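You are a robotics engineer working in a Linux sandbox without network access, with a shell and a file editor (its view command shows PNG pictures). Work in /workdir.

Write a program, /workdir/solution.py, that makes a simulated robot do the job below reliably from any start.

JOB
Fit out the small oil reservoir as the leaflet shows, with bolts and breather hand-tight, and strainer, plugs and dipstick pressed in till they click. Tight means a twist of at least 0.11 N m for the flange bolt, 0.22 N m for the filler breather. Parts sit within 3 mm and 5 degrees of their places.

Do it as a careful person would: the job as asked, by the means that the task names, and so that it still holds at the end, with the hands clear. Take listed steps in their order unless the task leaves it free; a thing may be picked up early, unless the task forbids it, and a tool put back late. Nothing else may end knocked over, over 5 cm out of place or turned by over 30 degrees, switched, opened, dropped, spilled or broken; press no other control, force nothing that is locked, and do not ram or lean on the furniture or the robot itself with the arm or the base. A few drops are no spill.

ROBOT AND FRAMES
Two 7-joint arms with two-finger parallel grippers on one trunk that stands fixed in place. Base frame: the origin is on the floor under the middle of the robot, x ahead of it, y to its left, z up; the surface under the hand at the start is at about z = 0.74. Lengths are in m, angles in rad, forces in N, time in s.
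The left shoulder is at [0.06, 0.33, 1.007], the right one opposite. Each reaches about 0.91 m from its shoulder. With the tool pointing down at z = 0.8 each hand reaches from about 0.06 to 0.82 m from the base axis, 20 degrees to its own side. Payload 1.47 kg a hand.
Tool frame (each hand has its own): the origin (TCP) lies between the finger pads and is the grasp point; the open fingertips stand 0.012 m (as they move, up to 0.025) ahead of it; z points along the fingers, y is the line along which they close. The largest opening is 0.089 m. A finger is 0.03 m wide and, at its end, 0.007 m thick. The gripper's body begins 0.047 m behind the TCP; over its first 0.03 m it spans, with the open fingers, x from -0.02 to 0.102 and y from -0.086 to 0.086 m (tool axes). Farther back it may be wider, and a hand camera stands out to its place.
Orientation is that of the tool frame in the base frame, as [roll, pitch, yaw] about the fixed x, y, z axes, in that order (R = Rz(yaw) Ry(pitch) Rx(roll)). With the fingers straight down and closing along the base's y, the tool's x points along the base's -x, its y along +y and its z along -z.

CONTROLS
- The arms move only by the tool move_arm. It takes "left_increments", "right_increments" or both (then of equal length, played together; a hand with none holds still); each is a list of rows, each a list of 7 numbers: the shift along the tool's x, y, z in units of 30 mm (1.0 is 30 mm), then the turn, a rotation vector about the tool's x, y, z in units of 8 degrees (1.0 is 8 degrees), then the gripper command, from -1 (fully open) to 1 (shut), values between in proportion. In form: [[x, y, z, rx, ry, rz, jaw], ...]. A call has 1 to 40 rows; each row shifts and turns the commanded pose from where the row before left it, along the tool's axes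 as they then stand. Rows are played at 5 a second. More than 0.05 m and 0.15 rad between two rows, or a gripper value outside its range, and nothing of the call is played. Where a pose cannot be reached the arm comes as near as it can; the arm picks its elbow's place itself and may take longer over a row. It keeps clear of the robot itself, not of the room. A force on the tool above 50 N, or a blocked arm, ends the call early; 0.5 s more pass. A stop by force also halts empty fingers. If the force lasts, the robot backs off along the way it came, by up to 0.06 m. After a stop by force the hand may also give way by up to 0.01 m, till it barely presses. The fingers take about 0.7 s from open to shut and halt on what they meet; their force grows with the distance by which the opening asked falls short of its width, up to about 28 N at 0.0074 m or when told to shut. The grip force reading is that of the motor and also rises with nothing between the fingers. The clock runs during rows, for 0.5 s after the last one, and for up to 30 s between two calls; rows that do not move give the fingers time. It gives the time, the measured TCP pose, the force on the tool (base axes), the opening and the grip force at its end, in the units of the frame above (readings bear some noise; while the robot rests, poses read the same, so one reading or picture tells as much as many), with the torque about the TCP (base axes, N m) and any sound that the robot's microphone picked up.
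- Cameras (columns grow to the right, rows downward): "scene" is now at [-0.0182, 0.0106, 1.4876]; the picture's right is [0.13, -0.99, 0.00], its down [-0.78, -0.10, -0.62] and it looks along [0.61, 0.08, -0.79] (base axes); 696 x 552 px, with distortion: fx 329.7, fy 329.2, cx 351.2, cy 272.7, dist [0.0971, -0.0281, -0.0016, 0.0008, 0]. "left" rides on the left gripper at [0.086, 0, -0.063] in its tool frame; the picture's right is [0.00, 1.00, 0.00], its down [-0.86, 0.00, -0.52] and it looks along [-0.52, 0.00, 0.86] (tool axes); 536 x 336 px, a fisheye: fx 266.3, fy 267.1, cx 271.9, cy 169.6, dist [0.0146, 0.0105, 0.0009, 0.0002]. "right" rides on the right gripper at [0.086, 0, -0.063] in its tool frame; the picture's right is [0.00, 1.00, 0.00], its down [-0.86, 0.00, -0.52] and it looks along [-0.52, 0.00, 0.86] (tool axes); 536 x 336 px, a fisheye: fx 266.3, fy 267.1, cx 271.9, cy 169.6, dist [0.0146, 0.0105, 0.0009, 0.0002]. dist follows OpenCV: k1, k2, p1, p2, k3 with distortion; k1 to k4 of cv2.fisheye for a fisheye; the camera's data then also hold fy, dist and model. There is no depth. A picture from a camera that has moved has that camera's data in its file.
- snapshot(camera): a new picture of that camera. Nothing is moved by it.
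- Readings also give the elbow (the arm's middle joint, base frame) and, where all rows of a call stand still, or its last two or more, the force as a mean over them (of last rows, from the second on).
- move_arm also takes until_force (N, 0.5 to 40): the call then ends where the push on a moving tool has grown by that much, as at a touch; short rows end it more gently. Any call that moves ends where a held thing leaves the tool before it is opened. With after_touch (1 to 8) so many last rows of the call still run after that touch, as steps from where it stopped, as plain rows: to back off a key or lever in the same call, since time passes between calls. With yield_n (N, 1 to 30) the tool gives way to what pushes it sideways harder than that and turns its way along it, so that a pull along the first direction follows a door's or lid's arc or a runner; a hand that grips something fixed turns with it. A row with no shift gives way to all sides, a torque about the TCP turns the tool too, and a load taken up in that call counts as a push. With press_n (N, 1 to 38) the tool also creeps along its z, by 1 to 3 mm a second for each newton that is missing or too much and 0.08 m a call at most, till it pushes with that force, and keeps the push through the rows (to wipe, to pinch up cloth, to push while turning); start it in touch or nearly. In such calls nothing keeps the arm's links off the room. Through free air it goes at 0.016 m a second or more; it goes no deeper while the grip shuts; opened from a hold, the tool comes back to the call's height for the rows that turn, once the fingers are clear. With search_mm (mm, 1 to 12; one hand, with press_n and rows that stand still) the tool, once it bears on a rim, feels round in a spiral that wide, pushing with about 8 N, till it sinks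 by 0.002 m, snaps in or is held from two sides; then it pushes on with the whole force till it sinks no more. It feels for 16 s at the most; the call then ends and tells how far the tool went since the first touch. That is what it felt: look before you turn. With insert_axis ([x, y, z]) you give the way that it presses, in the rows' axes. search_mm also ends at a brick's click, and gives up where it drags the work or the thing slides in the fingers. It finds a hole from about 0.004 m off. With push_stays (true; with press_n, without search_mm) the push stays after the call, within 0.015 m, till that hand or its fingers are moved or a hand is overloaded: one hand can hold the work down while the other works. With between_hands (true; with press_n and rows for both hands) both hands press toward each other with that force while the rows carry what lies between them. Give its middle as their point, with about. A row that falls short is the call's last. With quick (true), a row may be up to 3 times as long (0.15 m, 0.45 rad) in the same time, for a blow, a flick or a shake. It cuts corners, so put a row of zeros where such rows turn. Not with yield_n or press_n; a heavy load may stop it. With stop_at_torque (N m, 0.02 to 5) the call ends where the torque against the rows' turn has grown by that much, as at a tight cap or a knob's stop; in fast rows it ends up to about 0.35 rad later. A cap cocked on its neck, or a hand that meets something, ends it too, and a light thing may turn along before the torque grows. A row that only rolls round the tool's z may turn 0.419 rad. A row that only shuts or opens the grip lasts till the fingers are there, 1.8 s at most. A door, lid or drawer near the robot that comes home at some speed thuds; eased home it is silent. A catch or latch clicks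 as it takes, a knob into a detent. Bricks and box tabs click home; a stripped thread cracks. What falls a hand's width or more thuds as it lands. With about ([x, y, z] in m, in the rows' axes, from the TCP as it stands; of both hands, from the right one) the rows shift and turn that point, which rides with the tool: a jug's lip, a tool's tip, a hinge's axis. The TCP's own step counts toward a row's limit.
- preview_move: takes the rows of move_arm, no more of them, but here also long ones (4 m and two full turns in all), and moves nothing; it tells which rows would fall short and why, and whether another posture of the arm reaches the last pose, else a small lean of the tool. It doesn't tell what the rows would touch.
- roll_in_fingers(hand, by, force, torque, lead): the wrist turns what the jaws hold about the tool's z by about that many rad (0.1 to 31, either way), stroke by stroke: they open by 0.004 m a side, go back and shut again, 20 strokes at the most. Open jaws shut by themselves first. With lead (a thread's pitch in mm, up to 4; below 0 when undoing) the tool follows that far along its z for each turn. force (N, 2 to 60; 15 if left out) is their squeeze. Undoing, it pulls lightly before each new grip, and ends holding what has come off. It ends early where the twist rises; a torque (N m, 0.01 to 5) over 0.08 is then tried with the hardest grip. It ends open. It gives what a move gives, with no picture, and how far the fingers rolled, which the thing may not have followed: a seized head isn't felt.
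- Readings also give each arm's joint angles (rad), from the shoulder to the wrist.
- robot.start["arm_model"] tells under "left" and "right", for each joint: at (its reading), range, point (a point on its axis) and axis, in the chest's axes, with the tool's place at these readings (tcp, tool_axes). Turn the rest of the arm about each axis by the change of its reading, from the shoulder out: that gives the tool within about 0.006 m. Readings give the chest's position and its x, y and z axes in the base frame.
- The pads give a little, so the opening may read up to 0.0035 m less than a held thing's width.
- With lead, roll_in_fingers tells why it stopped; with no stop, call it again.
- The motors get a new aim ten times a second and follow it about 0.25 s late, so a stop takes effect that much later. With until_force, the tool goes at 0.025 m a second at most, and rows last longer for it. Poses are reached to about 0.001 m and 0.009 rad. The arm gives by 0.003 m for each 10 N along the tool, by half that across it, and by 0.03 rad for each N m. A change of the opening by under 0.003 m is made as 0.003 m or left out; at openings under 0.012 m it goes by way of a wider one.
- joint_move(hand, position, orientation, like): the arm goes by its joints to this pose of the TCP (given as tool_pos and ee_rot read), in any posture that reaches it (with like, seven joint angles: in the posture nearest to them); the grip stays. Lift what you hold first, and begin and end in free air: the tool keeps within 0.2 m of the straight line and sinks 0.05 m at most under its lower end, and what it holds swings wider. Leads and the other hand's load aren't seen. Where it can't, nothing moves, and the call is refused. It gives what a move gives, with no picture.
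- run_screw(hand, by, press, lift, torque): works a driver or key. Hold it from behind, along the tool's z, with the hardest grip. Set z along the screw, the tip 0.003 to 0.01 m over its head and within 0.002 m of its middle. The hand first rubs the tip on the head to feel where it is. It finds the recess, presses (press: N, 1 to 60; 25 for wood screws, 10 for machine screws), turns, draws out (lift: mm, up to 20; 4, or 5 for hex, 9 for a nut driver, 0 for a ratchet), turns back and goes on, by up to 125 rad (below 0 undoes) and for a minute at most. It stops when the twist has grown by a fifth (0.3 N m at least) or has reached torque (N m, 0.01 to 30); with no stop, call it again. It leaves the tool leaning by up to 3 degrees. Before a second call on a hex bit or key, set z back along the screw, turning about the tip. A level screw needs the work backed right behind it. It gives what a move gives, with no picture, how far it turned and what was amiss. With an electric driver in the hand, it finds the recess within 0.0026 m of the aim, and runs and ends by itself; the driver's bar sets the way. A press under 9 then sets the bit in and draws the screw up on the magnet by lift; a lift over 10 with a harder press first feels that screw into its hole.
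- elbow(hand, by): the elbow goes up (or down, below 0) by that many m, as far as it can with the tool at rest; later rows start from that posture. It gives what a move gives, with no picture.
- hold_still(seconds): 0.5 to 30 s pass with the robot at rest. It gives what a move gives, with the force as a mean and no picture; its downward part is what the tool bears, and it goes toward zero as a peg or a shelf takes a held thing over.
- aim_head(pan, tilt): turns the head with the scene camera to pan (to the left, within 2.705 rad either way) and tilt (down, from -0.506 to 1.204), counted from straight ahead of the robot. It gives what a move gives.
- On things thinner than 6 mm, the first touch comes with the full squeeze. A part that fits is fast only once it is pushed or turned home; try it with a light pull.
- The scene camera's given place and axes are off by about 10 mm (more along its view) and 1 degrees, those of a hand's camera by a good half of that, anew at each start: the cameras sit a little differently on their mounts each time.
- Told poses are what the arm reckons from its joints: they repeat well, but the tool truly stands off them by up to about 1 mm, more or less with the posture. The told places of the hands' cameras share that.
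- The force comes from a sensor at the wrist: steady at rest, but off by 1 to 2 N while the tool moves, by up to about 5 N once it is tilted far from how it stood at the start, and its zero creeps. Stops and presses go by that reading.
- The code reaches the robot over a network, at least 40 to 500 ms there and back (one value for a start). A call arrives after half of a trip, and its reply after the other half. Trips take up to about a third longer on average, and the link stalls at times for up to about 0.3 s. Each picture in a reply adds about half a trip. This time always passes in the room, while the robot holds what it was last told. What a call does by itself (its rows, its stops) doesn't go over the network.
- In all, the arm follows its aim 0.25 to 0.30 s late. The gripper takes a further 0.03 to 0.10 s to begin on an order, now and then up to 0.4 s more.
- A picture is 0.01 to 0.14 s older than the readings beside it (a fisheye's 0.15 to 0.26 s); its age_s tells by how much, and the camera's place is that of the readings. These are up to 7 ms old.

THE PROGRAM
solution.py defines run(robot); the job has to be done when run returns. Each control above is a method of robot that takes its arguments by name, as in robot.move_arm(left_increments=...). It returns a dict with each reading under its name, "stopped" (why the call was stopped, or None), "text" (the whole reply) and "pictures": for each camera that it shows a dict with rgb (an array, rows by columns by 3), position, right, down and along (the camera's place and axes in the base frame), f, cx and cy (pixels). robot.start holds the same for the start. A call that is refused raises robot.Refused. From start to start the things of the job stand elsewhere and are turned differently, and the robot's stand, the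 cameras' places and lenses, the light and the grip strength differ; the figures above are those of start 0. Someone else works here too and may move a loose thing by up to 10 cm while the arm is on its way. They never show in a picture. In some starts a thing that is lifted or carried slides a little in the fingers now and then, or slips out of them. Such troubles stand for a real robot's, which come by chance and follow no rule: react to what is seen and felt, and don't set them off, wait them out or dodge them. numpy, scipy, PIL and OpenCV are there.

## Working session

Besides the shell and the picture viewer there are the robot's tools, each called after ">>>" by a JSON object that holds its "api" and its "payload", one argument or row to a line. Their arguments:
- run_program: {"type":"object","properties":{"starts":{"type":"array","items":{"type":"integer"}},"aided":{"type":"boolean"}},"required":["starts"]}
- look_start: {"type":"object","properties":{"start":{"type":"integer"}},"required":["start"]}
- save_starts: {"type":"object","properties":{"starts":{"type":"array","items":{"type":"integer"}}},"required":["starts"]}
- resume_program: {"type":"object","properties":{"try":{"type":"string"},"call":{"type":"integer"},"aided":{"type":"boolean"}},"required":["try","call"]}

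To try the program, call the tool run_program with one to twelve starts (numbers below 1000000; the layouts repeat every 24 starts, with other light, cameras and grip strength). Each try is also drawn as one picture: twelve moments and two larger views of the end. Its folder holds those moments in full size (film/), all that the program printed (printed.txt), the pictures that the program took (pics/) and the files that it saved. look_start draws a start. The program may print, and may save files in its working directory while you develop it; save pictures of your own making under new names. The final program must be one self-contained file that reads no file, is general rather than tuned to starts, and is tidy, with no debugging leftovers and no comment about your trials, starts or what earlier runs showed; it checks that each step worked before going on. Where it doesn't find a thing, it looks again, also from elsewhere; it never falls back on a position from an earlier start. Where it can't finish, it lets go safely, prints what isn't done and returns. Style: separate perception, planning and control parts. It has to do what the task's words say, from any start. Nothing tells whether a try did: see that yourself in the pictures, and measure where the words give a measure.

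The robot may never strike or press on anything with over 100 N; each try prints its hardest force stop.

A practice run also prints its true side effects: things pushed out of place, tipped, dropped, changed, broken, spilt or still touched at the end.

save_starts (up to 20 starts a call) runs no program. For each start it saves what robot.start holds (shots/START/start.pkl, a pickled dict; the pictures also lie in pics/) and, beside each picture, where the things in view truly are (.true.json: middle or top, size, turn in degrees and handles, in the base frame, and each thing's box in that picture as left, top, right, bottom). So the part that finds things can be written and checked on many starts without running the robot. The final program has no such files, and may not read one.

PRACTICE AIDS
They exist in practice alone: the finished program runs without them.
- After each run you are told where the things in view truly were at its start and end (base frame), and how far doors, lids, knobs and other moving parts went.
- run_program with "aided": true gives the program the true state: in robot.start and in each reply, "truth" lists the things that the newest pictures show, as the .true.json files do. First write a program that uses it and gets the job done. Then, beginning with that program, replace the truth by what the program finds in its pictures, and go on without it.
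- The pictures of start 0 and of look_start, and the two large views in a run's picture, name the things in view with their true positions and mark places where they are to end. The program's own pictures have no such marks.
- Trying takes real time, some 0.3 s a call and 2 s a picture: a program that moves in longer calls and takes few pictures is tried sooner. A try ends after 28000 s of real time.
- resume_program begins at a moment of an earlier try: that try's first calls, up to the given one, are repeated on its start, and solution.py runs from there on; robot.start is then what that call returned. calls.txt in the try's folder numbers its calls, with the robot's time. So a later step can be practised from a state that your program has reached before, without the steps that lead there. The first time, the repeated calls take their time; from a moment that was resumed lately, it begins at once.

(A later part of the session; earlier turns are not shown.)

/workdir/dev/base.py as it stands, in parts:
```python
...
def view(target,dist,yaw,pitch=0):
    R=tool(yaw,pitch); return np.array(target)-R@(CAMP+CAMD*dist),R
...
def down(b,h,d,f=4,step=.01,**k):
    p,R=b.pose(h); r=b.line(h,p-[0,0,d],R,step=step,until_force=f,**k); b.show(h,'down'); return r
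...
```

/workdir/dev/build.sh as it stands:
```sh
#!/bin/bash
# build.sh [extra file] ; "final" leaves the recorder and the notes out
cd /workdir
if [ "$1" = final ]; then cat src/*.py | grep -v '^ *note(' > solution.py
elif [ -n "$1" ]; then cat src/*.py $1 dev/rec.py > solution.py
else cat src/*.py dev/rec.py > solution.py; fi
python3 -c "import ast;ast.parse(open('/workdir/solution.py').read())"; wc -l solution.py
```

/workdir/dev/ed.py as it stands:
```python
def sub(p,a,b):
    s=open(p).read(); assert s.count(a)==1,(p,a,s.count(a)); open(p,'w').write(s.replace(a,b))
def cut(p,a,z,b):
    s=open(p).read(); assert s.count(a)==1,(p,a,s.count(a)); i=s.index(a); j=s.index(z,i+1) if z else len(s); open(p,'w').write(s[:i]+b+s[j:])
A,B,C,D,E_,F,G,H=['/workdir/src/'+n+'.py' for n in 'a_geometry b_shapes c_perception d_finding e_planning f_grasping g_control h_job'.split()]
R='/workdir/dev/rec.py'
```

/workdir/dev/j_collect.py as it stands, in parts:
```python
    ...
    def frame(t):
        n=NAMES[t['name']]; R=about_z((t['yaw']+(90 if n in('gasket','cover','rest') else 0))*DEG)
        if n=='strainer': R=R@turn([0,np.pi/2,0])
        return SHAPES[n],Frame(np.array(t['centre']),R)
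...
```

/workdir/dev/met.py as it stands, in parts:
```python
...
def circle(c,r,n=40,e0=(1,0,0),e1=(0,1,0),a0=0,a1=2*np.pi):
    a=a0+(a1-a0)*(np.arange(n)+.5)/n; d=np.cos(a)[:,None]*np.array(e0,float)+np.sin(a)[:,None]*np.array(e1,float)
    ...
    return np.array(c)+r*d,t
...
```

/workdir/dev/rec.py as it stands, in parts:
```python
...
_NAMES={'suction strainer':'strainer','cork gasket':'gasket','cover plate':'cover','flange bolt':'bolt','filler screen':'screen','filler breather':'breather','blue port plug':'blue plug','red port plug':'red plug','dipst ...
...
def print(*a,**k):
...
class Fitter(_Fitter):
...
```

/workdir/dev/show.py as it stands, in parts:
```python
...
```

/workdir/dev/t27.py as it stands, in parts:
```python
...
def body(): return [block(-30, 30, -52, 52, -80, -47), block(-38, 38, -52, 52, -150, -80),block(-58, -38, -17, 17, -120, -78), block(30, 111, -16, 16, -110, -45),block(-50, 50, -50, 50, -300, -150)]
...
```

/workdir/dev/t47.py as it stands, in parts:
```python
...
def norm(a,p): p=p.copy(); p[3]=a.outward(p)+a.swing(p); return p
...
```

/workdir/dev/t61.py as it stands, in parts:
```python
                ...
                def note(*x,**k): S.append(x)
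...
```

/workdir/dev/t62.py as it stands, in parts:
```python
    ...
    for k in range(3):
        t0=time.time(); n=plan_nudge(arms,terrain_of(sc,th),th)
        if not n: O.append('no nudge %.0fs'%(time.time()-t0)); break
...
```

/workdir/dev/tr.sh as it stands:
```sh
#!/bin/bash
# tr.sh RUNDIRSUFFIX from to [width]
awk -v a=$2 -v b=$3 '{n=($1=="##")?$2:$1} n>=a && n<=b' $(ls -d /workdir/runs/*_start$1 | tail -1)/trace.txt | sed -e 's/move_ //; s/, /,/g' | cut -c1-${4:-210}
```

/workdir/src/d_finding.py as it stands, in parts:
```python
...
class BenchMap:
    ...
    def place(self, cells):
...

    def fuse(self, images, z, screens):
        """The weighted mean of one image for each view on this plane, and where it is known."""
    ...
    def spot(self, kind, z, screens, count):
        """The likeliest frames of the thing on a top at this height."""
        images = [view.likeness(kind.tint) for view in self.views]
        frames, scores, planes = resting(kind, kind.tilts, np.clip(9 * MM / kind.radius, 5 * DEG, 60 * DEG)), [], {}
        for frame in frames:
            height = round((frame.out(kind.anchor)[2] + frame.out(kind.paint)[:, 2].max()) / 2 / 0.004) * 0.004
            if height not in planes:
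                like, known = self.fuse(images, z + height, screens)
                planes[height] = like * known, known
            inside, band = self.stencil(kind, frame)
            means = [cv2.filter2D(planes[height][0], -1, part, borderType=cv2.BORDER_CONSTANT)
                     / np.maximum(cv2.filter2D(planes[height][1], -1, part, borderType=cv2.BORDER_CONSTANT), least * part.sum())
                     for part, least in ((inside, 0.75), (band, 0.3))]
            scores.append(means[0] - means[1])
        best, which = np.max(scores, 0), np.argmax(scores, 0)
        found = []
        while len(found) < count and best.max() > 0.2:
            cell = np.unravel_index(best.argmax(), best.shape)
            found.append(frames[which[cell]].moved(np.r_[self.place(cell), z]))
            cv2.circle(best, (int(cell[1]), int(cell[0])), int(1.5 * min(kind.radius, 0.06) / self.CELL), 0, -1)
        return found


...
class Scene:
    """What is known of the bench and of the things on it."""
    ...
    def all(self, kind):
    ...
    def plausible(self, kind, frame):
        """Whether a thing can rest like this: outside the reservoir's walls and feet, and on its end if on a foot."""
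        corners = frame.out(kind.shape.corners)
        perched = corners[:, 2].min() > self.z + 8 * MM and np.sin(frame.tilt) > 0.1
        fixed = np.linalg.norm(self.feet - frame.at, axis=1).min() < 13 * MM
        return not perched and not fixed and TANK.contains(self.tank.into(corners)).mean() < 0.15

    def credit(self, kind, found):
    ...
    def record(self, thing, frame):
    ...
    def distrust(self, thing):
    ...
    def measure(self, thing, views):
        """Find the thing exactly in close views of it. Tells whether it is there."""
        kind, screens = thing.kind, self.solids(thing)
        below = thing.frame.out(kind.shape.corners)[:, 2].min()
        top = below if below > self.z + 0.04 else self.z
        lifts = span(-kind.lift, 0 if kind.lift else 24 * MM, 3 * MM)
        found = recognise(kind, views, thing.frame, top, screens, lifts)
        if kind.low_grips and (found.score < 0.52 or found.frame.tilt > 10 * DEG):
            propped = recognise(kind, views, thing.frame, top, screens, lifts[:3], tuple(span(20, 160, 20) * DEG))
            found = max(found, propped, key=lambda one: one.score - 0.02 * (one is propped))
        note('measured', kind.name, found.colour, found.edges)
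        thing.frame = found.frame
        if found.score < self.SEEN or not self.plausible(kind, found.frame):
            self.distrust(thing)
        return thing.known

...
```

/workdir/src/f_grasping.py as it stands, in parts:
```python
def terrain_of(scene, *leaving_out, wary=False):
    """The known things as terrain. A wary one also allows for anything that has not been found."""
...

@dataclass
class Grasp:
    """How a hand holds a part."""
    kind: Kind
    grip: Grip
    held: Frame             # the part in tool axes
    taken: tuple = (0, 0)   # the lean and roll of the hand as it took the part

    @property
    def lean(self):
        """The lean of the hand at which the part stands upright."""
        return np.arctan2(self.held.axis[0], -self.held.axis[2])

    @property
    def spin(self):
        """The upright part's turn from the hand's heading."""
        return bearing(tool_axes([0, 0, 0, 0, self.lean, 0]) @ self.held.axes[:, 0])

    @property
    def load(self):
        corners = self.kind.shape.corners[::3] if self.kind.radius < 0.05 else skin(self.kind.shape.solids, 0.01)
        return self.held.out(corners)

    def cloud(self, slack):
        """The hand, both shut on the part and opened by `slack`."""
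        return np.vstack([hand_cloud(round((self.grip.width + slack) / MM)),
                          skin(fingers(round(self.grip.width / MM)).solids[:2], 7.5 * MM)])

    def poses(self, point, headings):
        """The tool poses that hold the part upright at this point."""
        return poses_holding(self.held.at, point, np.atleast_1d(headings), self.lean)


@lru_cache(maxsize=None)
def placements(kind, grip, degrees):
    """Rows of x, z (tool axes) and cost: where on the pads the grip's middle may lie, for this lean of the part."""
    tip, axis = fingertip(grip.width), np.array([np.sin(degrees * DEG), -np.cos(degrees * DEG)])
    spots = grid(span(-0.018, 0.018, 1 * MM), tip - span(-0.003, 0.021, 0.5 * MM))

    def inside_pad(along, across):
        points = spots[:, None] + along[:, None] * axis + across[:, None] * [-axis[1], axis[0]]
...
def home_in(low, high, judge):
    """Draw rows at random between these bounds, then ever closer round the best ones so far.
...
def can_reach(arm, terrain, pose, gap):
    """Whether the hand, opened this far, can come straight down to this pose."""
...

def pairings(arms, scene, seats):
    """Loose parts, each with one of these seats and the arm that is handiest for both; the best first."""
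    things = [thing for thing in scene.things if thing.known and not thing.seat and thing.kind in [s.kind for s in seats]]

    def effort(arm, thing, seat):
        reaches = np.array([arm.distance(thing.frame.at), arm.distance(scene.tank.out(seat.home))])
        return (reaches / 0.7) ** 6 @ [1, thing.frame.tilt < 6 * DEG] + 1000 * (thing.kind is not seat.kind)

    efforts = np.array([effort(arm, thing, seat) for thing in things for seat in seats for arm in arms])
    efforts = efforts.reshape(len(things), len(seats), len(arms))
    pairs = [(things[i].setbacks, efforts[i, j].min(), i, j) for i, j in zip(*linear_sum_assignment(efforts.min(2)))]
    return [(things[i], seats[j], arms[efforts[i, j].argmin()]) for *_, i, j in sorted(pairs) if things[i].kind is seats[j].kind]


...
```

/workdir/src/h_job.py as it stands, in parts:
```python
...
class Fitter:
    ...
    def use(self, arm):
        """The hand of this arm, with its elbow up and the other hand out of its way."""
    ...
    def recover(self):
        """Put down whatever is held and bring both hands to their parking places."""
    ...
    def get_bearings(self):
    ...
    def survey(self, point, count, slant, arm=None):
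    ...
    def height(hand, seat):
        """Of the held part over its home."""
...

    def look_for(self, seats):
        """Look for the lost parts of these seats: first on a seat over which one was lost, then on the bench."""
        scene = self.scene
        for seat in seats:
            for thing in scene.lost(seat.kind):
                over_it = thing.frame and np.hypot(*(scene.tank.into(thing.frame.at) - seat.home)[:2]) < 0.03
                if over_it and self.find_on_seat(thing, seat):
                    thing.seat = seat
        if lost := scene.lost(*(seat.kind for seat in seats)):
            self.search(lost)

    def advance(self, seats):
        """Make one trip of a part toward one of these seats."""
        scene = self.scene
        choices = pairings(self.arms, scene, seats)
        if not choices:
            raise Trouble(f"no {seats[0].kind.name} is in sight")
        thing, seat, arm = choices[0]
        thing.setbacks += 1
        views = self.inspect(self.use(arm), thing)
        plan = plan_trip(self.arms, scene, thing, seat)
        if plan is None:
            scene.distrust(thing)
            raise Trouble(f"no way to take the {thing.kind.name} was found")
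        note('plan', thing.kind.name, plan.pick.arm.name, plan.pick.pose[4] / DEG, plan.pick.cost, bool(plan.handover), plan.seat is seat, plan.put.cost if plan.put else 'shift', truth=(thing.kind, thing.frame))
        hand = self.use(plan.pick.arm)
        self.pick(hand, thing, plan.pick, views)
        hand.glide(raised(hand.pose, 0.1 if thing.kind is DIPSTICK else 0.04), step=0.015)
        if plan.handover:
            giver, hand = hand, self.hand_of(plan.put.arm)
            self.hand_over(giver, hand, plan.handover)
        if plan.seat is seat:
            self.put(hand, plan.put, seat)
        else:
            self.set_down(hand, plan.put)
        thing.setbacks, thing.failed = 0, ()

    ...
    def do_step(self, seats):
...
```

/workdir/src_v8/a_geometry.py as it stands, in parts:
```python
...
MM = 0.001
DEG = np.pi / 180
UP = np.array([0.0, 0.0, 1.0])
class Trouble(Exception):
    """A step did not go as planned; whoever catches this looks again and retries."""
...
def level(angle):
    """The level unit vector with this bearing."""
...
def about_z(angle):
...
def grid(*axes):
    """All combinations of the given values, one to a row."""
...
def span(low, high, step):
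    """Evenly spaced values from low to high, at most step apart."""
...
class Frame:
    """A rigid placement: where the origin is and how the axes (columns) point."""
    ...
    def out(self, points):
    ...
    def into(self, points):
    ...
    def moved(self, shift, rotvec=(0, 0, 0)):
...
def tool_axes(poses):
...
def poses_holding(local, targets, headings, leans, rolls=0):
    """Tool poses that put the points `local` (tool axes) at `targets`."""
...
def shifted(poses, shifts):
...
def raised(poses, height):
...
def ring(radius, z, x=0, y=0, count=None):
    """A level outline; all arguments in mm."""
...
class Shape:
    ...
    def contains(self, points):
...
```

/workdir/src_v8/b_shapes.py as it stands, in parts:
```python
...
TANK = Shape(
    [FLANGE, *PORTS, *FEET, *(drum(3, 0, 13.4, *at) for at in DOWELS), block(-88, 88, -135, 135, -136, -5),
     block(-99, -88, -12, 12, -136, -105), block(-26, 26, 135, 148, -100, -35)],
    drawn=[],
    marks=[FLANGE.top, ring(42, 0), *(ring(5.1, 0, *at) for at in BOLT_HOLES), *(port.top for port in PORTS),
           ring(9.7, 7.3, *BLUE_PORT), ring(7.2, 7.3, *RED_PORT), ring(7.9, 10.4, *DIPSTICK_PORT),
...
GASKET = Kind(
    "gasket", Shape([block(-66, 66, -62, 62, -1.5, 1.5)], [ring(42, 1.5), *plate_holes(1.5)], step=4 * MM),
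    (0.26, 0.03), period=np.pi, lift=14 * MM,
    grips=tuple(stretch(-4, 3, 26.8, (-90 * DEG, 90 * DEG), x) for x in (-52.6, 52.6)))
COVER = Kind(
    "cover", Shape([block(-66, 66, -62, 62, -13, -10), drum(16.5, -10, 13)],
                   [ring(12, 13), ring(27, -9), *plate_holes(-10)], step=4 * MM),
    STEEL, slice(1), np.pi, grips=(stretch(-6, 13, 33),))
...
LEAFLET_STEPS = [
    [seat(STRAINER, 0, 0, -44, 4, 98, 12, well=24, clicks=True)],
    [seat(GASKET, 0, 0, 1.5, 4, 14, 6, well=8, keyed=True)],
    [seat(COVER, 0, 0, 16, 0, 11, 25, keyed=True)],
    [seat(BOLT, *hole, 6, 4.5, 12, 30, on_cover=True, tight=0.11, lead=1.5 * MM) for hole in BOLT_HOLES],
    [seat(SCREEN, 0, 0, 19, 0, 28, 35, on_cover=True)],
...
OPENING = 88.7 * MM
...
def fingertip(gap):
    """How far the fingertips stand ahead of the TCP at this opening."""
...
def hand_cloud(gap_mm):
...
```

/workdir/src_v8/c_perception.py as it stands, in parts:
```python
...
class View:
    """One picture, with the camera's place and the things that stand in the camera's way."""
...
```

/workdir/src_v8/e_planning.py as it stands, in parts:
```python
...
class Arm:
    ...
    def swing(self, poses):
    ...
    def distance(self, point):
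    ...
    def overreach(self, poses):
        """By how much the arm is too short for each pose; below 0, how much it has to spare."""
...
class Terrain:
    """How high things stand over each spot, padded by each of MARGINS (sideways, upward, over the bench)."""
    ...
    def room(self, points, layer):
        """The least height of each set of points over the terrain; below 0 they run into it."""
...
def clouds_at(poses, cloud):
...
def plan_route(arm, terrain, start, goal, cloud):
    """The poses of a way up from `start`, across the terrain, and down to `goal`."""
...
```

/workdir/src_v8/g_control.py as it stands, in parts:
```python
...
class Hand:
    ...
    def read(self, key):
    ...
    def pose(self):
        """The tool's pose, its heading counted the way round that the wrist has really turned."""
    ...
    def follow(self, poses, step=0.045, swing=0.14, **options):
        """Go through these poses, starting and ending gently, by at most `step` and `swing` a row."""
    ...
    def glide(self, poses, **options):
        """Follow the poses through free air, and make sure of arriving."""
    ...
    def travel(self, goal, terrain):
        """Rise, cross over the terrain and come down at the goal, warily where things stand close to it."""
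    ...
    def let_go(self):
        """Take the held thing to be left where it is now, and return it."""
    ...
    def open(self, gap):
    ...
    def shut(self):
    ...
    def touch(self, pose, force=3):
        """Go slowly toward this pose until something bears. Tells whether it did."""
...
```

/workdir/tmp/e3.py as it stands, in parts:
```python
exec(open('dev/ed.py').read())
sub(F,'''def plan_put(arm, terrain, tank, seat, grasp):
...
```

```bash
cd /workdir && python3 - <<'E'
exec(open('dev/ed.py').read())
cut(F,'''@dataclass
class Nudge:''','def pairings(','''@dataclass
class Rake:
    """A level pull with the shut fingertips, from a pose at which they bear on the back of a part."""
    arm: Arm
    pose: np.ndarray
    pull: np.ndarray
    cost: float


def rate_rakes(arm, terrain, thing, tries):
    """Rate rows of heading, lean, roll, the pull's bearing and length, and the angle behind the part's top at which it starts.

    Returns the tool poses at the start, the pulls, how much is amiss with each, and their costs.
    """
    body, (headings, leans, rolls, ways, lengths, behind) = thing.frame.out(thing.kind.shape.corners), tries.T
    tips, pulls = grid([-15 * MM, 15 * MM], [-7 * MM, 7 * MM], [fingertip(0)]), level(ways) * lengths[:, None]
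    lowest = np.exp(-tool_axes(np.c_[0 * pulls, tries[:, :3]])[:, 2] @ tips.T / (2 * MM))
    back = (UP * np.cos(behind)[:, None] - level(ways) * np.sin(behind)[:, None]) * np.ptp(body[:, 2]) / 2
    poses = poses_holding(lowest @ tips / lowest.sum(1, keepdims=True), thing.frame.at + back, headings, leans, rolls)
    hand, part = (np.concatenate([points + share * np.float32(pulls[:, None]) for share in shares], 1) for points, shares in
                  ((clouds_at(raised(poses, -2 * MM), hand_cloud(0)), (0, 0.5, 1)), (body[::4] + UP * 3 * MM, (0.3, 0.6, 1))))
    hits, near, blocked = ((points[..., 2] < terrain.height(points, layer)).sum(1)
                           for points, layer in ((hand, Terrain.TIGHT), (hand, Terrain.SNUG), (part, Terrain.TIGHT)))
    beyond = np.maximum(arm.overreach(poses), arm.overreach(shifted(poses, pulls)))
    amiss = np.maximum([hits / 8, blocked / 4, (beyond + 8 * MM) / (4 * MM),
                        (np.abs(arm.swing(poses)) - arm.MAX_SWING) / (5 * DEG)], 0).sum(0)
    around = (thing.frame.at + pulls)[:, None] + np.vstack([ring(radius, 0, count=16) for radius in (25, 45, 65, 85)])
    costs = (0.3 * np.abs(leans) + 0.3 * np.abs(rolls) + 0.01 * near - behind + 2 * arm.distance(thing.frame.at + pulls)
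             + 60 * (terrain.height(around, Terrain.WIDE) - terrain.bench).mean(1))
    return poses, pulls, amiss, costs


def plan_rake(arms, terrain, thing):
    """A pull that brings a part which the fingers cannot get round to where there is more room."""
    low, high = np.array([[-180, -40, -55, -200, 15, 0], [180, 70, 55, 200, 70, 80]]) * [DEG, DEG, DEG, DEG, MM, DEG]
    rakes = []
    for arm in arms:
        for row in home_in(low, high, lambda tries: rate_rakes(arm, terrain, thing, tries)[2:]):
            (pose,), (pull,), _, (cost,) = rate_rakes(arm, terrain, thing, row[None])
            if all(can_reach(arm, terrain, shifted(pose, share * pull), 0) for share in span(0, 1, 0.125)):
                rakes.append(Rake(arm, pose, pull, cost))
                break
    return min(rakes, key=lambda rake: rake.cost, default=None)


''')
sub(H,'''        if plan is None:
            scene.distrust(thing)
            raise Trouble(f"no way to take the {thing.kind.name} was found")
''','''        if plan is None:
            return self.rake(thing)
''')
sub(H,'''    def look_for(self, seats):''','''    def rake(self, thing):
        """Draw a part that cannot be gripped out of its corner."""
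        rake = plan_rake(self.arms, terrain_of(self.scene, thing), thing)
        if rake is None:
            self.scene.distrust(thing)
            raise Trouble(f"no way to take the {thing.kind.name} was found")
        note('rake', rake.pose[3:] / DEG, rake.pull * 1e3, truth=(thing.kind, thing.frame))
        hand = self.use(rake.arm)
        hand.shut()
        hand.travel(raised(rake.pose, 0.03), terrain_of(self.scene))
        thing.frame, thing.known = thing.frame.moved(rake.pull / 2), False
        hand.touch(raised(rake.pose, -1 * MM))
        bearing_down = raised(hand.pose, -1 * MM)
        hand.follow([bearing_down, shifted(bearing_down, rake.pull)], step=3 * MM, until_force=20)
        hand.glide(raised(hand.pose, 0.05), step=0.02)

    def look_for(self, seats):''')
E
sed -i 's/plan_nudge/plan_rake/; s/n\.shift/n.pull/g; s/n\.start/n.pose/' dev/t62.py; cat dev/j_push.py
export OMP_NUM_THREADS=1; (timeout 540 python3 dev/t62.py 0 0 0 1003 1011 1012 1021 > tmp/o1.txt 2>&1 &) ; timeout 540 python3 dev/t62.py 2001 2016 2017 2023 2025 0 0 > tmp/o2.txt 2>&1; sleep 20; cat tmp/o1.txt tmp/o2.txt
```

```text
def run(robot):
    import pickle
    st=pickle.load(open('/workdir/shots/316/start.pkl','rb'))
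    robot.start.setdefault('arm_model',st['arm_model'])
    f=Fitter(robot); tank=Frame(np.array([.62,-.01,.876])); f.scene=sc=Scene(tank)
    for h in f.hands: h.tank=tank; h.jaw=float(1-2*h.gap/OPENING)
    for stp in LEAFLET_STEPS[:-1]:
        for s in stp:
            t=[t for t in sc.all(s.kind) if not t.seat][0]; t.frame=tank@Frame(s.home); t.seat=s; t.known=True; t.done=s.kind is not BLUE_PLUG
    f.finish(sc.all(BLUE_PLUG)[0]); f.hands[1].look()
0 bolt r [-132.   16.  -52.] by [ 38. -49.] 7s > OK
0 bolt r [ 27. -29.  55.] by [ 48. -30.] 7s > OK
0 bolt r [ 32. -22.  55.] by [ 52. -45.] 5s > OK
1003 bolt l [141. -31.  42.] by [ 3. 48.] 7s > l [-97.  40.   3.] by [-23.  64.] 7s > OK
1011 bolt l [-28.  70.  41.] by [-70.   1.] 7s > OK
2001 red plug no nudge 8s
2016 screen no nudge 7s
2017 screen no nudge 7s
2023 bolt r [ 4.  9. 51.] by [  8. -70.] 7s > OK
2025 screen no nudge 7s
0 bolt r [ 30. -20.  52.] by [ 35. -52.] 7s > OK
0 bolt r [ 27. -24.  54.] by [ 63. -30.] 6s > OK
```

```bash
cd /workdir && ls shots | tr '\n' ' '; cat > dev/j_rake.py <<'E'

def run(robot):
    import pickle
    st=pickle.load(open('/workdir/shots/330/start.pkl','rb')); C=pickle.load(open('/workdir/tmp/cal_035_start330.pkl','rb')); T=pickle.load(open('/workdir/tmp/layouts.pkl','rb'))[18][1]
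    robot.start.setdefault('arm_model',st['arm_model'])
    f=Fitter(robot)
    for h in f.hands: h.mount,h.bench_tint=C[h.name][:2]; h.tank=tank=Frame(np.r_[C[h.name][2][:2],.876],C[h.name][3]); h.jaw=float(max(-1,1-2*h.gap/OPENING))
    f.scene=sc=Scene(tank)
    for t in T:
        free=[x for x in sc.things if x.kind.name==_NAMES.get(t['name'],t['name']) and not x.known]
        if free: sc.record(free[0],Frame(np.array(t['centre'],float),about_z((t['yaw']+(90 if free[0].kind in(GASKET,COVER) else 0))*DEG)))
    sc.things.sort(key=lambda t:np.linalg.norm(t.frame.at-[.429,-.162,.752])<.01)
    for stp in LEAFLET_STEPS[:4]:
        for s in stp[-3:]:
            t=[t for t in sc.all(s.kind) if not t.seat][0]; t.frame=tank@Frame(s.home); t.seat=s; t.known=True; t.done=True
    try: f.do_step(LEAFLET_STEPS[3])
    except Trouble as e: print('END',e)
    f.recover()
E
sed -i 's/^CAP=.*/CAP=2400/' dev/rec.py; dev/build.sh dev/j_rake.py
```

```text
0 1 10 11 12 13 14 15 16 17 18 19 2 20 200 201 202 203 204 205 206 207 208 209 21 210 211 212 213 214 215 216 217 218 219 22 220 221 222 223 224 225 226 227 228 229 23 230 231 232 233 234 235 236 237 238 239 3 316 4 5 6 7 8 9 2582 solution.py
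```

>>> {"api": "save_starts", "payload": {
  "starts": [330]
}}

```text
shots/330: start.pkl, pics/000_scene.true.json, pics/000_right.true.json, pics/000_left.true.json
```

>>> {"api": "resume_program", "payload": {
  "try": "035_start330",
  "call": 392,
  "aided": true
}}

```text
start 330: the program ran to its end; ended at 1328 s after 146 calls; force stops 0; side effects: none; picture: runs/043_start330/film.png
truly, at the start (base frame, m): cork gasket middle [0.515, 0.295, 0.755], turned -103.0 degrees; cover plate middle [0.329, 0.209, 0.753], turned -84.0 degrees; filler screen middle [0.626, -0.363, 0.758], turned 24.0 degrees; suction strainer middle [0.463, 0.412, 0.761], turned 6.0 degrees; flange bolt middle [0.67, -0.15, 0.752], turned 59.0 degrees; flange bolt middle [0.359, -0.475, 0.752], turned 128.0 degrees; flange bolt middle [0.738, -0.065, 0.752], turned -113.0 degrees; flange bolt middle [0.429, -0.162, 0.752], turned 131.0 degrees; filler breather middle [0.72, -0.238, 0.763], turned -79.0 degrees; red port plug middle [0.573, -0.344, 0.752], turned -91.0 degrees; blue port plug middle [0.533, -0.453, 0.752], turned -1.0 degrees; dipstick middle [0.478, -0.248, 0.808], turned -81.0 degrees; gasket rest middle [0.515, 0.295, 0.747], turned -103.0 degrees; dipstick stand middle [0.478, -0.248, 0.79], turned -81.0 degrees; bolt holder middle [0.35, -0.305, 0.751], turned -90.0 degrees; leaflet middle [0.77, 0.274, 0.873], turned -84.0 degrees
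truly, at the end (base frame, m): cork gasket middle [0.47, -0.01, 0.877], turned -90.0 degrees; cover plate middle [0.47, -0.01, 0.892], turned -90.0 degrees; filler screen middle [0.626, -0.363, 0.758], turned 24.0 degrees; flange bolt middle [0.419, 0.037, 0.882], turned 97.0 degrees; flange bolt middle [0.419, -0.057, 0.882], turned -157.0 degrees; flange bolt middle [0.521, -0.057, 0.882], turned -80.0 degrees; flange bolt middle [0.521, 0.037, 0.882], turned -171.0 degrees; filler breather middle [0.72, -0.238, 0.763], turned -79.0 degrees; red port plug middle [0.573, -0.344, 0.752], turned -91.0 degrees; blue port plug middle [0.533, -0.453, 0.752], turned -1.0 degrees; dipstick middle [0.478, -0.248, 0.808], turned -81.0 degrees; bolt holder middle [0.35, -0.305, 0.751], turned -90.0 degrees
[146] cpu 67 pictures 23
```

```bash
cd /workdir; grep '^##' $(ls -d runs/*_start330 | tail -1)/trace.txt | grep -v stroke | cut -c1-170
```

```text
## 6 969.4 #1 measured bolt 0.003 0.19
## 6 969.4 #1 Trying again: the bolt is not where it was.
## 25 1018.3 #6 measured bolt 0.668 0.408
## 25 1018.3 #6 rake [25.1, -26.6, 54.6] [63.7, -29.1, 0.0] err [0.5, 0.8, 0.7] tilt 102/102
## 45 1095.6 #11 measured bolt 0.522 0.372
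## 45 1095.6 #11 plan bolt right -10.877 0.885 False False shift err [0.9, 0.3, 1.4] tilt 99/94
## 54 1122.3 #13 gripped [-10.8, -2.1, 18.6] 90.452
## 66 1144.6 #15 measured bolt 0.638 0.435
## 66 1144.6 #15 plan bolt right 0.0 0.951 True True 0.676 err [0.5, -0.4, 0.5] tilt 101/101
## 74 1173.7 #17 gripped [17.2, 0.1, 22.3] 101.478
## 84 1191.2 #19 offered [-0.2, 0.2, -1.1] 0.467 err [-0.8, -0.5, -0.1] tilt 56/56
## 98 1218.8 #20 in hand bolt [-0.1, 0.2, -2.2] [-0.0, -0.06, -0.36] 0.353 err [-1.1, 0.1, 1.3] tilt 0/1
## 98 1218.8 #20 seat [-0.15, 0.2, 0.0] -0.001 0.001
## 100 1222.0 #20 touch [-0.1, 0.3, 6.0]
## 100 1222.0 #20 put [-0.1, 0.3, 6.0]
## 106 1228.7 #21 on seat bolt 0.985 0.664 [-1.0, 0.9, 1.8] err [-1.6, 0.6, -3.2] tilt 0/0
## 146 1327.5 #22 cpu 67 pictures 23
```

```bash
cd /workdir && dev/tr.sh 330 25 34 250; OMP_NUM_THREADS=1 timeout 200 python3 dev/show.py 330 5 6 10 11
```

```text
25 snapshot right #6 
## 25 1018.3 #6 measured bolt 0.668 0.408
## 25 1018.3 #6 rake [25.1,-26.6,54.6] [63.7,-29.1,0.0] err [0.5,0.8,0.7] tilt 102/102
26 1035.6 r 1  [0.4305,-0.1674,0.9198] [-3.139,0.002,-3.119] F [0.0,0.2,-0.5] T [-0.04,-0.02,0.01] g 0.0 q [-0.2,-0.2,0.6,2.4,0.1,1.0,-2.9]  
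27 1041.2 r 25  [0.4966,-0.1964,0.8969] [-2.14,0.267,0.825] F [1.7,1.6,0.1] T [-0.15,0.09,0.29] g 0.0 q [-0.3,0.8,0.5,1.4,0.3,1.8,-0.6]  
28 1046.9 r 25 {'until_force': 6} [0.4966,-0.1961,0.7939] [-2.133,0.26,0.822] F [1.8,1.5,0.2] T [-0.16,0.09,0.29] g 0.0 q [-0.3,0.9,0.4,1.4,0.3,1.7,-0.6]  
29 1050.0 r 15 {'until_force': 3} [0.4885,-0.1782,0.7787] [-2.131,0.26,0.822] F [1.6,1.5,0.7] T [-0.16,0.08,0.3] g 0.0 q [-0.3,0.9,0.4,1.5,0.3,1.6,-0.6] {'stopped': 'stopped in row 13 (right hand): the force on the tool changed by as mu'} 
30 1056.2 r 28 {'until_force': 20} [0.5524,-0.2053,0.7783] [-2.133,0.26,0.822] F [1.7,1.9,0.3] T [-0.19,0.07,0.32] g 0.0 q [-0.2,1.2,0.4,1.0,0.2,1.8,-0.6]  
31 1058.3 r 7  [0.5697,-0.2429,0.8072] [-2.133,0.26,0.822] F [1.7,1.9,0.2] T [-0.18,0.08,0.32] g 0.0 q [-0.2,1.2,0.4,0.8,0.2,2.0,-0.6]  
32 1059.7 r 1  [0.5695,-0.2427,0.8071] [-2.131,0.26,0.831] F [1.8,2.0,0.3] T [-0.19,0.08,0.34] g 0.0889 q [-0.2,1.3,0.4,0.8,0.2,2.0,-0.6]  
33 1064.2 r 18  [0.558,-0.2418,0.9486] [-2.218,0.248,0.749] F [2.0,1.6,0.1] T [-0.17,0.13,0.3] g 0.0889 q [-0.3,0.9,0.4,1.0,0.3,2.0,-0.5]  
34 1067.2 r 12  [0.5364,-0.1623,0.9648] [-3.136,-0.262,0.67] F [-0.2,0.3,-0.1] T [-0.05,-0.06,0.0] g 0.0889 q [-0.2,-0.0,0.5,2.2,0.2,0.8,-0.5]  
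5 right [('bolt', [0.489, -0.161, 0.751], 102, True)] [([0.489, -0.161, 0.751], 102)]
6 right [('bolt', [0.489, -0.161, 0.751], 102, True)] [([0.489, -0.161, 0.751], 102)]
10 right [('bolt', [0.534, -0.178, 0.751], 96, True)] [([0.534, -0.178, 0.75], 94)]
11 right [('bolt', [0.534, -0.178, 0.751], 96, True)] [([0.534, -0.178, 0.75], 94)]
```

View /workdir/tmp/a.png

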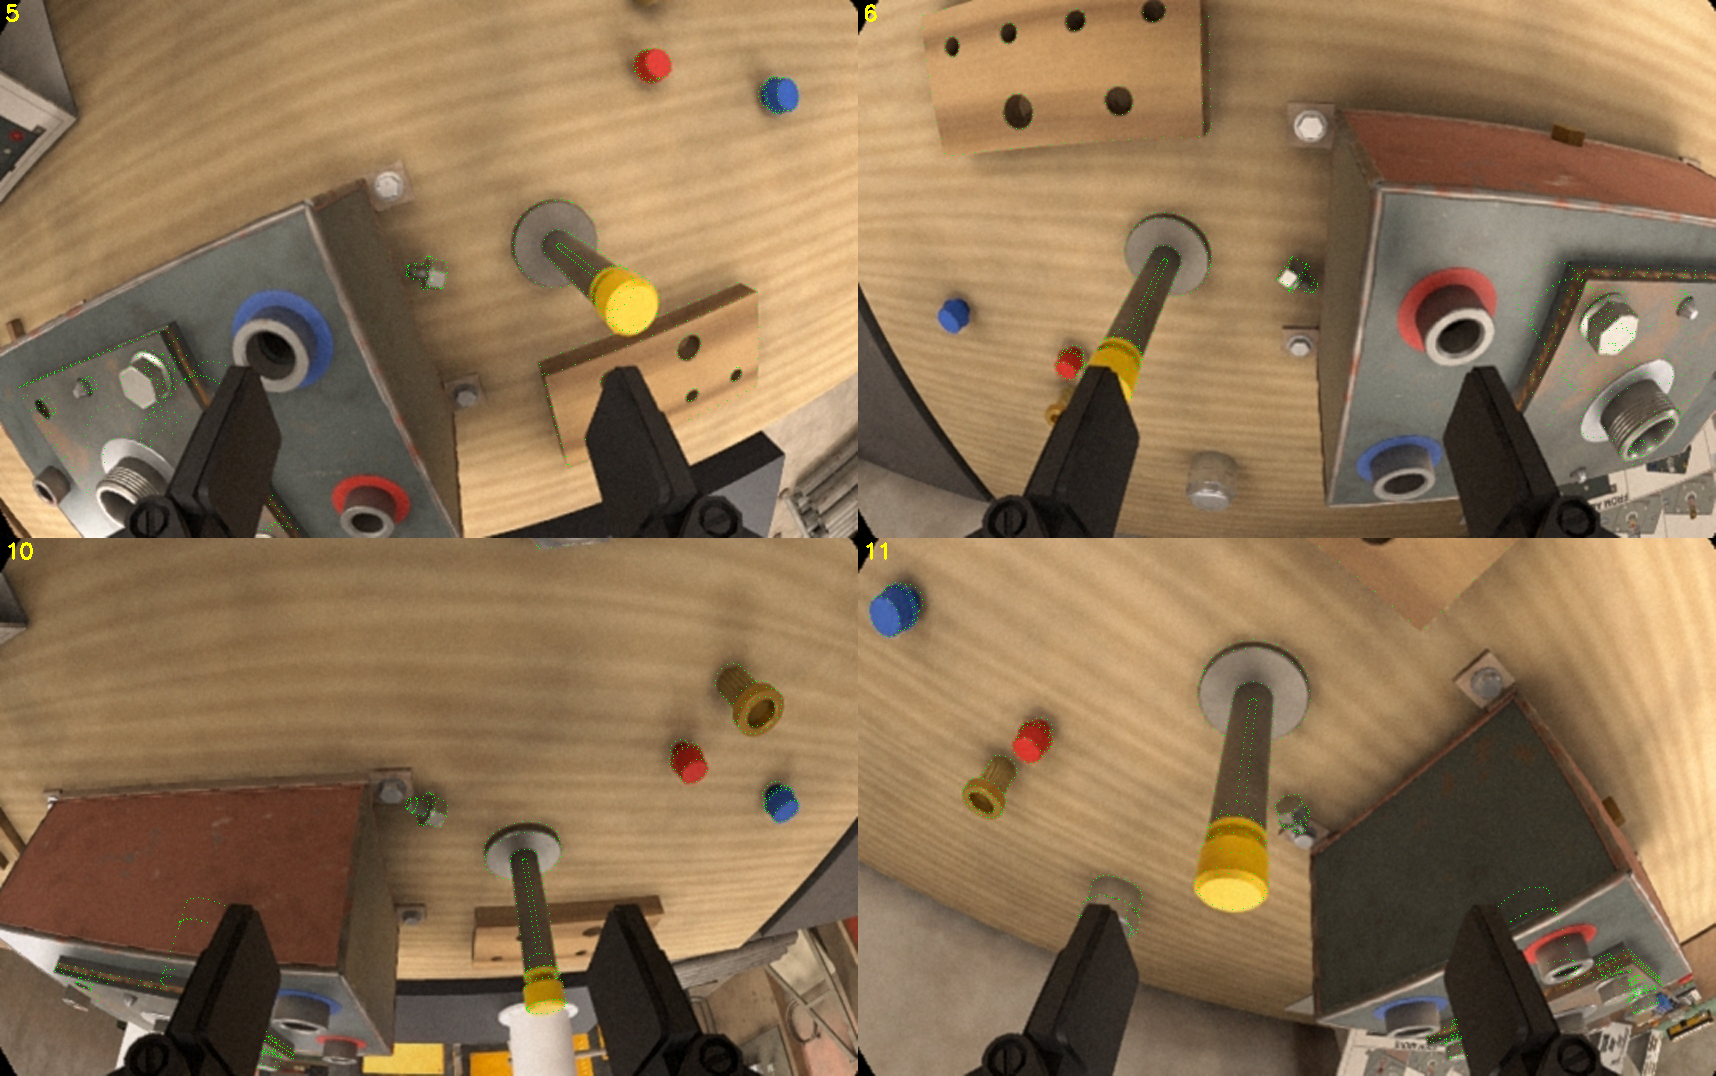

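```bash
cd /workdir && python3 - <<'E'
exec(open('dev/ed.py').read())
if 'def is_foot' not in open(D).read():
    sub(D,'''        fixed = np.linalg.norm(self.feet - frame.at, axis=1).min() < 13 * MM
        return not perched and not fixed and TANK.contains(self.tank.into(corners)).mean() < 0.15
''','''        return not perched and not self.is_foot(frame) and TANK.contains(self.tank.into(corners)).mean() < 0.15

    def is_foot(self, frame):
        """Whether what was seen here is one of the bolts that hold the reservoir down."""
        return np.linalg.norm(self.feet - frame.at, axis=1).min() < 13 * MM
''')
    sub(D,'or not self.plausible(kind, found.frame):\n            self.distrust','or self.is_foot(found.frame):\n            self.distrust')
E
for f in runs/0[23]*/trace.txt; do grep -B1 "has slipped" $f | grep -v '^##' | grep -v '^--' | sed -e 's/, /,/g; s/{[^}]*}//' | awk -v f=$(basename $(dirname $f)) '{print f,$1,$6}'; done | tr '\n' ';'; grep -n "tops\|on the reservoir" src_v[1-7]/d_finding.py | head
```

```text
021_start126 379 [0.5117,-0.3014,0.8172];021_start130 374 [0.6761,-0.0169,0.9236];025_start136 117 [0.5748,-0.3987,0.8979];025_start136 258 [0.425,-0.0807,0.8163];025_start139 737 [0.4725,0.0955,0.9633];025_start141 691 [0.6517,-0.1433,0.9746];026_start145 297 [0.4228,-0.178,0.8216];026_start147 488 [0.7938,-0.1508,0.8931];026_start149 396 [0.7634,-0.2211,0.8169];026_start153 91 [0.3884,0.2836,0.9209];026_start154 413 [0.4131,-0.1297,0.8883];026_start155 771 [0.6788,-0.1342,1.0389];027_start147 109 [0.5137,-0.0692,1.0005];027_start147 322 [0.6402,-0.189,0.9332];027_start153 86 [0.4627,0.6026,0.8157];027_start153 192 [0.3815,0.3519,0.894];027_start153 633 [0.3889,-0.0044,0.9193];027_start154 91 [0.4604,0.0296,0.926];027_start155 193 [0.4842,-0.1758,0.8148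];028_start169 313 [0.431,-0.1725,0.819];028_start172 105 [0.611,0.3898,0.8706];028_start172 153 [0.6092,0.4016,0.8119];028_start172 203 [0.612,0.3271,0.9046];028_start172 313 [0.5212,0.2296,0.9146];028_start187 237 [0.3067,0.093,0.81];028_start187 389 [0.5193,-0.2191,0.9218];028_start187 492 [0.6283,-0.0846,0.8777];028_start187 523 [0.4941,-0.2243,0.861];034_start319 357 [0.4681,-0.0006,0.819];036_start331 86 [0.3475,0.3138,0.8491];
```

```bash
cd /workdir && sed -n 227,260p src/a_geometry.py && cp -r src src_v9 && python3 - <<'E'
exec(open('dev/ed.py').read())
sub(D,'''        best, which = np.max(scores, 0), np.argmax(scores, 0)
        found = []
        while len(found) < count and best.max() > 0.2:
            cell = np.unravel_index(best.argmax(), best.shape)
            found.append(frames[which[cell]].moved(np.r_[self.place(cell), z]))
            cv2.circle(best, (int(cell[1]), int(cell[0])), int(1.5 * min(kind.radius, 0.06) / self.CELL), 0, -1)
        return found
''','''        which = np.argmax(scores, 0)
        return [frames[which[cell]].moved(np.r_[self.place(cell), z])
                for cell in self.peaks(np.max(scores, 0), 0.2, 1.5 * min(kind.radius, 0.06), count)]

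    def spot_lumps(self, radius, z, count):
        """The places on a top at this height where edges run every way, as they do round a thing of this size."""
        densities = []
        for direction in range(0, View.BINS, 2):
            edges, known = self.fuse([view.edges[direction] for view in self.views], z + radius, [])
            densities.append(cv2.GaussianBlur(edges * known, (0, 0), 0.7 * radius / self.CELL))
        return [np.r_[self.place(cell), z + radius] for cell in self.peaks(np.min(densities, 0), 0, radius, count)]

    def peaks(self, scores, least, apart, count):
        cells = []
        while len(cells) < count and scores.max() > least:
            cells.append(np.unravel_index(scores.argmax(), scores.shape))
            cv2.circle(scores, (int(cells[-1][1]), int(cells[-1][0])), int(apart / self.CELL), 0, -1)
        return cells
''')
E
cat > dev/j_drop.py <<'E'

def run(robot):
    # drops each part over the reservoir, takes pictures of the top, and goes on with the next
    f=Fitter(robot); f.get_bearings(); sc=f.scene; rng=np.random.default_rng(int(sc.tank.at[0]*1e6))
    for seats in LEAFLET_STEPS[1:3]: f.do_step(seats)
    def put(hand,move,seat):
        up,across,down=plan_route(hand.arm,terrain_of(sc),hand.pose,raised(move.pose,seat.clear+.012),hand.cloud)
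        over=np.flatnonzero((np.abs(sc.tank.into(across[:,:3])[:,:2])<[.088,.135]).all(1)); k=rng.choice(over)
        hand.glide(up); hand.glide(across[:k+1]); th=hand.let_go(); hand.open(.06); p=th.frame.at
        hand.glide(raised(hand.pose,.05)); REC.tag='top'; f.survey(sc.tank.at,3,20*DEG); REC.tag=''
        T=[t for t in REC.log[-1]['truth'] if _NAMES.get(t['name'])==th.kind.name]
        print(th.kind.name,np.round(sc.tank.into(p)*1e3).tolist(),[(np.round(sc.tank.into(np.array(t['centre']))*1e3).tolist(),t.get('tilt')) for t in T if np.linalg.norm(t['centre']-sc.tank.at)<.24])
        sc.things.remove(th)
    f.put=put
    for seats in LEAFLET_STEPS[3:]+LEAFLET_STEPS[:1]:
        for seat in seats[:3]:
            for _ in range(3):
                n=len(sc.things)
                try: f.look_for([seat]); f.advance([seat])
                except Trouble as e: print(e); f.recover()
                if len(sc.things)<n: break
    f.recover()
E
dev/build.sh dev/j_drop.py
```

```text
class Shape:
    """Solids, with further outlines (holes, rings) on their faces. z is the axis, upward as fitted."""

    def __init__(self, solids, marks=(), drawn=None, step=2 * MM):
        self.solids, self.step = solids, step
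        self.drawn = solids if drawn is None else drawn
        lines = [edge for solid in self.drawn for edge in solid.edges()]
        lines += [(mark, np.roll(mark, -1, 0)) for mark in marks]
        self.samples = sample_lines(*(np.vstack(ends) for ends in zip(*lines)), step)
        self.corners = np.vstack([solid.corners for solid in solids])
        self.radius = np.linalg.norm(self.corners, axis=1).max()

    @cached_property
    def surface(self):
        """Points all over the sides of its solids."""
        return np.vstack([np.vstack(np.linspace(solid.bottom, solid.top, 2 + int(np.ptp(solid.corners[:, 2]) / self.step)))
                          for solid in self.solids])

    def contains(self, points):
        return np.any([(points @ solid.normals.T < solid.offsets).all(1) for solid in self.solids], 0)

    def hides(self, points, eye):
        return np.any([solid.hides(points, eye) for solid in self.solids], 0)

    def outline(self, eye):
        """Points, directions and lengths of the edges that show from the eye (own axes)."""
        samples = self.samples
        flanks = [solid.flanks(eye) for solid in self.drawn if solid.round]
        if flanks:
            extra = sample_lines(*(np.vstack(ends) for ends in zip(*flanks)), self.step)
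            samples = [np.concatenate(pair) for pair in zip(samples, extra)]
        shown = ~self.hides(samples[0], eye)
        return [values[shown] for values in samples]

2600 solution.py
```

>>> {"api": "run_program", "payload": {
  "starts": [326,327,329],
  "aided": true
}}

```text
start 326: the program ran to its end; ended at 1042 s after 416 calls; force stops 0; side effects: ot bolt4 on the floor; picture: runs/044_start326/film.png
truly, at the start (base frame, m): cork gasket middle [0.553, 0.233, 0.755], turned -95.0 degrees; cover plate middle [0.337, 0.291, 0.753], turned 36.0 degrees; filler screen middle [0.555, -0.303, 0.758], turned -75.0 degrees; suction strainer middle [0.373, 0.484, 0.761], turned -115.0 degrees; flange bolt middle [0.336, -0.079, 0.752], turned 102.0 degrees; flange bolt middle [0.349, -0.468, 0.752], turned 117.0 degrees; flange bolt middle [0.333, -0.156, 0.752], turned 104.0 degrees; filler breather middle [0.558, -0.375, 0.763], turned -61.0 degrees; red port plug middle [0.556, -0.243, 0.752], turned 165.0 degrees; blue port plug middle [0.288, -0.066, 0.752], turned -131.0 degrees; dipstick middle [0.487, -0.225, 0.808], turned -92.0 degrees; dipstick stand middle [0.487, -0.225, 0.79], turned -92.0 degrees; gasket rest middle [0.553, 0.233, 0.747], turned -95.0 degrees; bolt holder middle [0.35, -0.305, 0.751], turned -90.0 degrees; leaflet middle [0.781, 0.313, 0.873], turned -78.0 degrees
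truly, at the end (base frame, m): cork gasket middle [0.47, -0.01, 0.877], turned -90.0 degrees; cover plate middle [0.471, -0.01, 0.892], turned 90.0 degrees; filler screen middle [0.481, -0.105, 0.883], turned -153.0 degrees; suction strainer middle [0.289, 0.416, 0.761], turned 154.0 degrees; flange bolt middle [0.64, -0.134, 0.752], turned -73.0 degrees; flange bolt middle [0.521, 0.037, 0.887], turned 84.0 degrees; flange bolt middle [0.423, -0.083, 0.881], turned 52.0 degrees; filler breather middle [0.427, -0.307, 0.763], turned -51.0 degrees; red port plug middle [0.464, -0.162, 0.751], turned -47.0 degrees; blue port plug middle [0.515, -0.116, 0.892], turned -128.0 degrees; dipstick middle [0.368, 0.188, 0.748], turned -136.0 degrees; bolt holder middle [0.349, -0.306, 0.751], turned -90.0 degrees
[163] bolt [50.0, 47.0, 36.0] [([51.0, 47.0, 11.0], 0), ([-136.0, -147.0, -124.0], 0)]
[190] bolt [-56.0, -80.0, 38.0] [([51.0, 47.0, 11.0], 0), ([-37.0, -73.0, 5.0], 102), ([-136.0, -147.0, -124.0], 0)]
[220] bolt [-55.0, -104.0, 38.0] [([51.0, 47.0, 11.0], 0), ([-37.0, -73.0, 5.0], 102)]
[247] screen [28.0, -93.0, 59.0] [([-12.0, -94.0, 12.0], 57)]
[275] breather [25.0, -96.0, 65.0] []
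[307] blue plug [44.0, -103.0, 38.0] [([46.0, -106.0, 16.0], 10)]
[336] red plug [-16.0, -130.0, 39.0] []
[362] dipstick [0.0, 92.0, 91.0] []
[411] no way to take the strainer was found
[416] cpu 240 pictures 97

start 327: the program ran to its end; ended at 1309 s after 584 calls; force stops 0; side effects: ot plug red on the floor; picture: runs/044_start327/film.png
truly, at the start (base frame, m): cork gasket middle [0.665, 0.134, 0.755], turned -117.0 degrees; cover plate middle [0.408, 0.188, 0.753], turned -162.0 degrees; filler screen middle [0.598, -0.473, 0.758], turned -82.0 degrees; suction strainer middle [0.566, 0.317, 0.761], turned -96.0 degrees; flange bolt middle [0.356, -0.499, 0.752], turned -98.0 degrees; flange bolt middle [0.585, -0.415, 0.752], turned -94.0 degrees; flange bolt middle [0.36, -0.326, 0.752], turned -151.0 degrees; flange bolt middle [0.542, -0.357, 0.752], turned -94.0 degrees; filler breather middle [0.771, -0.313, 0.763], turned 121.0 degrees; blue port plug middle [0.495, -0.554, 0.752], turned -99.0 degrees; dipstick middle [0.664, -0.317, 0.808], turned -101.0 degrees
truly, at the end (base frame, m): 
[162] bolt [-12.0, -18.0, 60.0] [([-29.0, -55.0, 18.0], 102)]
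[189] bolt [-51.0, -47.0, 37.0] []
[215] bolt [21.0, -123.0, 39.0] []
[243] screen [1.0, -22.0, 67.0] []
[270] breather [7.0, -7.0, 71.0] []
[314] blue plug [10.0, -50.0, 61.0] []
[323] the red plug is not where it was
[372] the red plug has slipped out of the fingers
[477] no red plug is in sight
[506] dipstick [38.0, -17.0, 104.0] []
[584] cpu 275 pictures 136

start 329: the program ran to its end; ended at 1175 s after 474 calls; force stops 0; side effects: none; picture: runs/044_start329/film.png
truly, at the start (base frame, m): cork gasket middle [0.715, 0.21, 0.755], turned -90.0 degrees; cover plate middle [0.542, 0.186, 0.753], turned -66.0 degrees; filler screen middle [0.471, -0.232, 0.758], turned -79.0 degrees; suction strainer middle [0.647, 0.334, 0.761], turned 112.0 degrees; flange bolt middle [0.716, -0.527, 0.752], turned 180.0 degrees; flange bolt middle [0.634, -0.403, 0.752], turned 111.0 degrees; flange bolt middle [0.51, -0.484, 0.752], turned 166.0 degrees; flange bolt middle [0.548, -0.008, 0.752], turned 48.0 degrees; filler breather middle [0.921, -0.19, 0.763], turned 121.0 degrees; red port plug middle [0.659, -0.48, 0.752], turned -179.0 degrees; blue port plug middle [0.783, -0.334, 0.752], turned -137.0 degrees; dipstick middle [0.641, -0.207, 0.808], turned -120.0 degrees; bolt holder middle [0.55, -0.355, 0.751], turned -90.0 degrees; dipstick stand middle [0.641, -0.207, 0.79], turned -120.0 degrees
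truly, at the end (base frame, m): cork gasket middle [0.67, -0.06, 0.877], turned -90.0 degrees; cover plate middle [0.67, -0.06, 0.892], turned -90.0 degrees; filler screen middle [0.606, -0.113, 0.901], turned -72.0 degrees; suction strainer middle [0.487, 0.342, 0.761], turned 26.0 degrees; flange bolt middle [0.716, -0.527, 0.752], turned 180.0 degrees; flange bolt middle [0.683, -0.212, 0.751], turned 160.0 degrees; flange bolt middle [0.704, -0.056, 0.895], turned -108.0 degrees; flange bolt middle [0.665, -0.102, 0.894], turned 97.0 degrees; filler breather middle [0.698, -0.344, 0.764], turned 175.0 degrees; red port plug middle [0.664, -0.175, 0.882], turned -46.0 degrees; blue port plug middle [0.713, -0.162, 0.893], turned -125.0 degrees; dipstick middle [1.01, -0.056, 0.748], turned 126.0 degrees
[155] bolt [33.0, 5.0, 62.0] [([34.0, 4.0, 19.0], 0), ([-122.0, 52.0, -124.0], 0)]
[181] bolt [-48.0, -124.0, 40.0] [([14.0, -152.0, -125.0], 102), ([34.0, 4.0, 19.0], 0), ([-122.0, 52.0, -124.0], 0)]
[195] the fingers did not shut on the bolt as they should
[259] bolt [-28.0, -39.0, 59.0] [([14.0, -152.0, -125.0], 102), ([34.0, 4.0, 19.0], 0), ([-5.0, -42.0, 18.0], 102)]
[286] screen [-64.0, -54.0, 57.0] [([-64.0, -53.0, 25.0], 0)]
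[336] breather [11.0, -129.0, 58.0] []
[363] blue plug [49.0, -112.0, 39.0] [([43.0, -102.0, 17.0], 10)]
[389] red plug [-45.0, -104.0, 40.0] [([-6.0, -115.0, 6.0], 180)]
[415] dipstick [-14.0, -20.0, 104.0] []
[474] cpu 343 pictures 109
```

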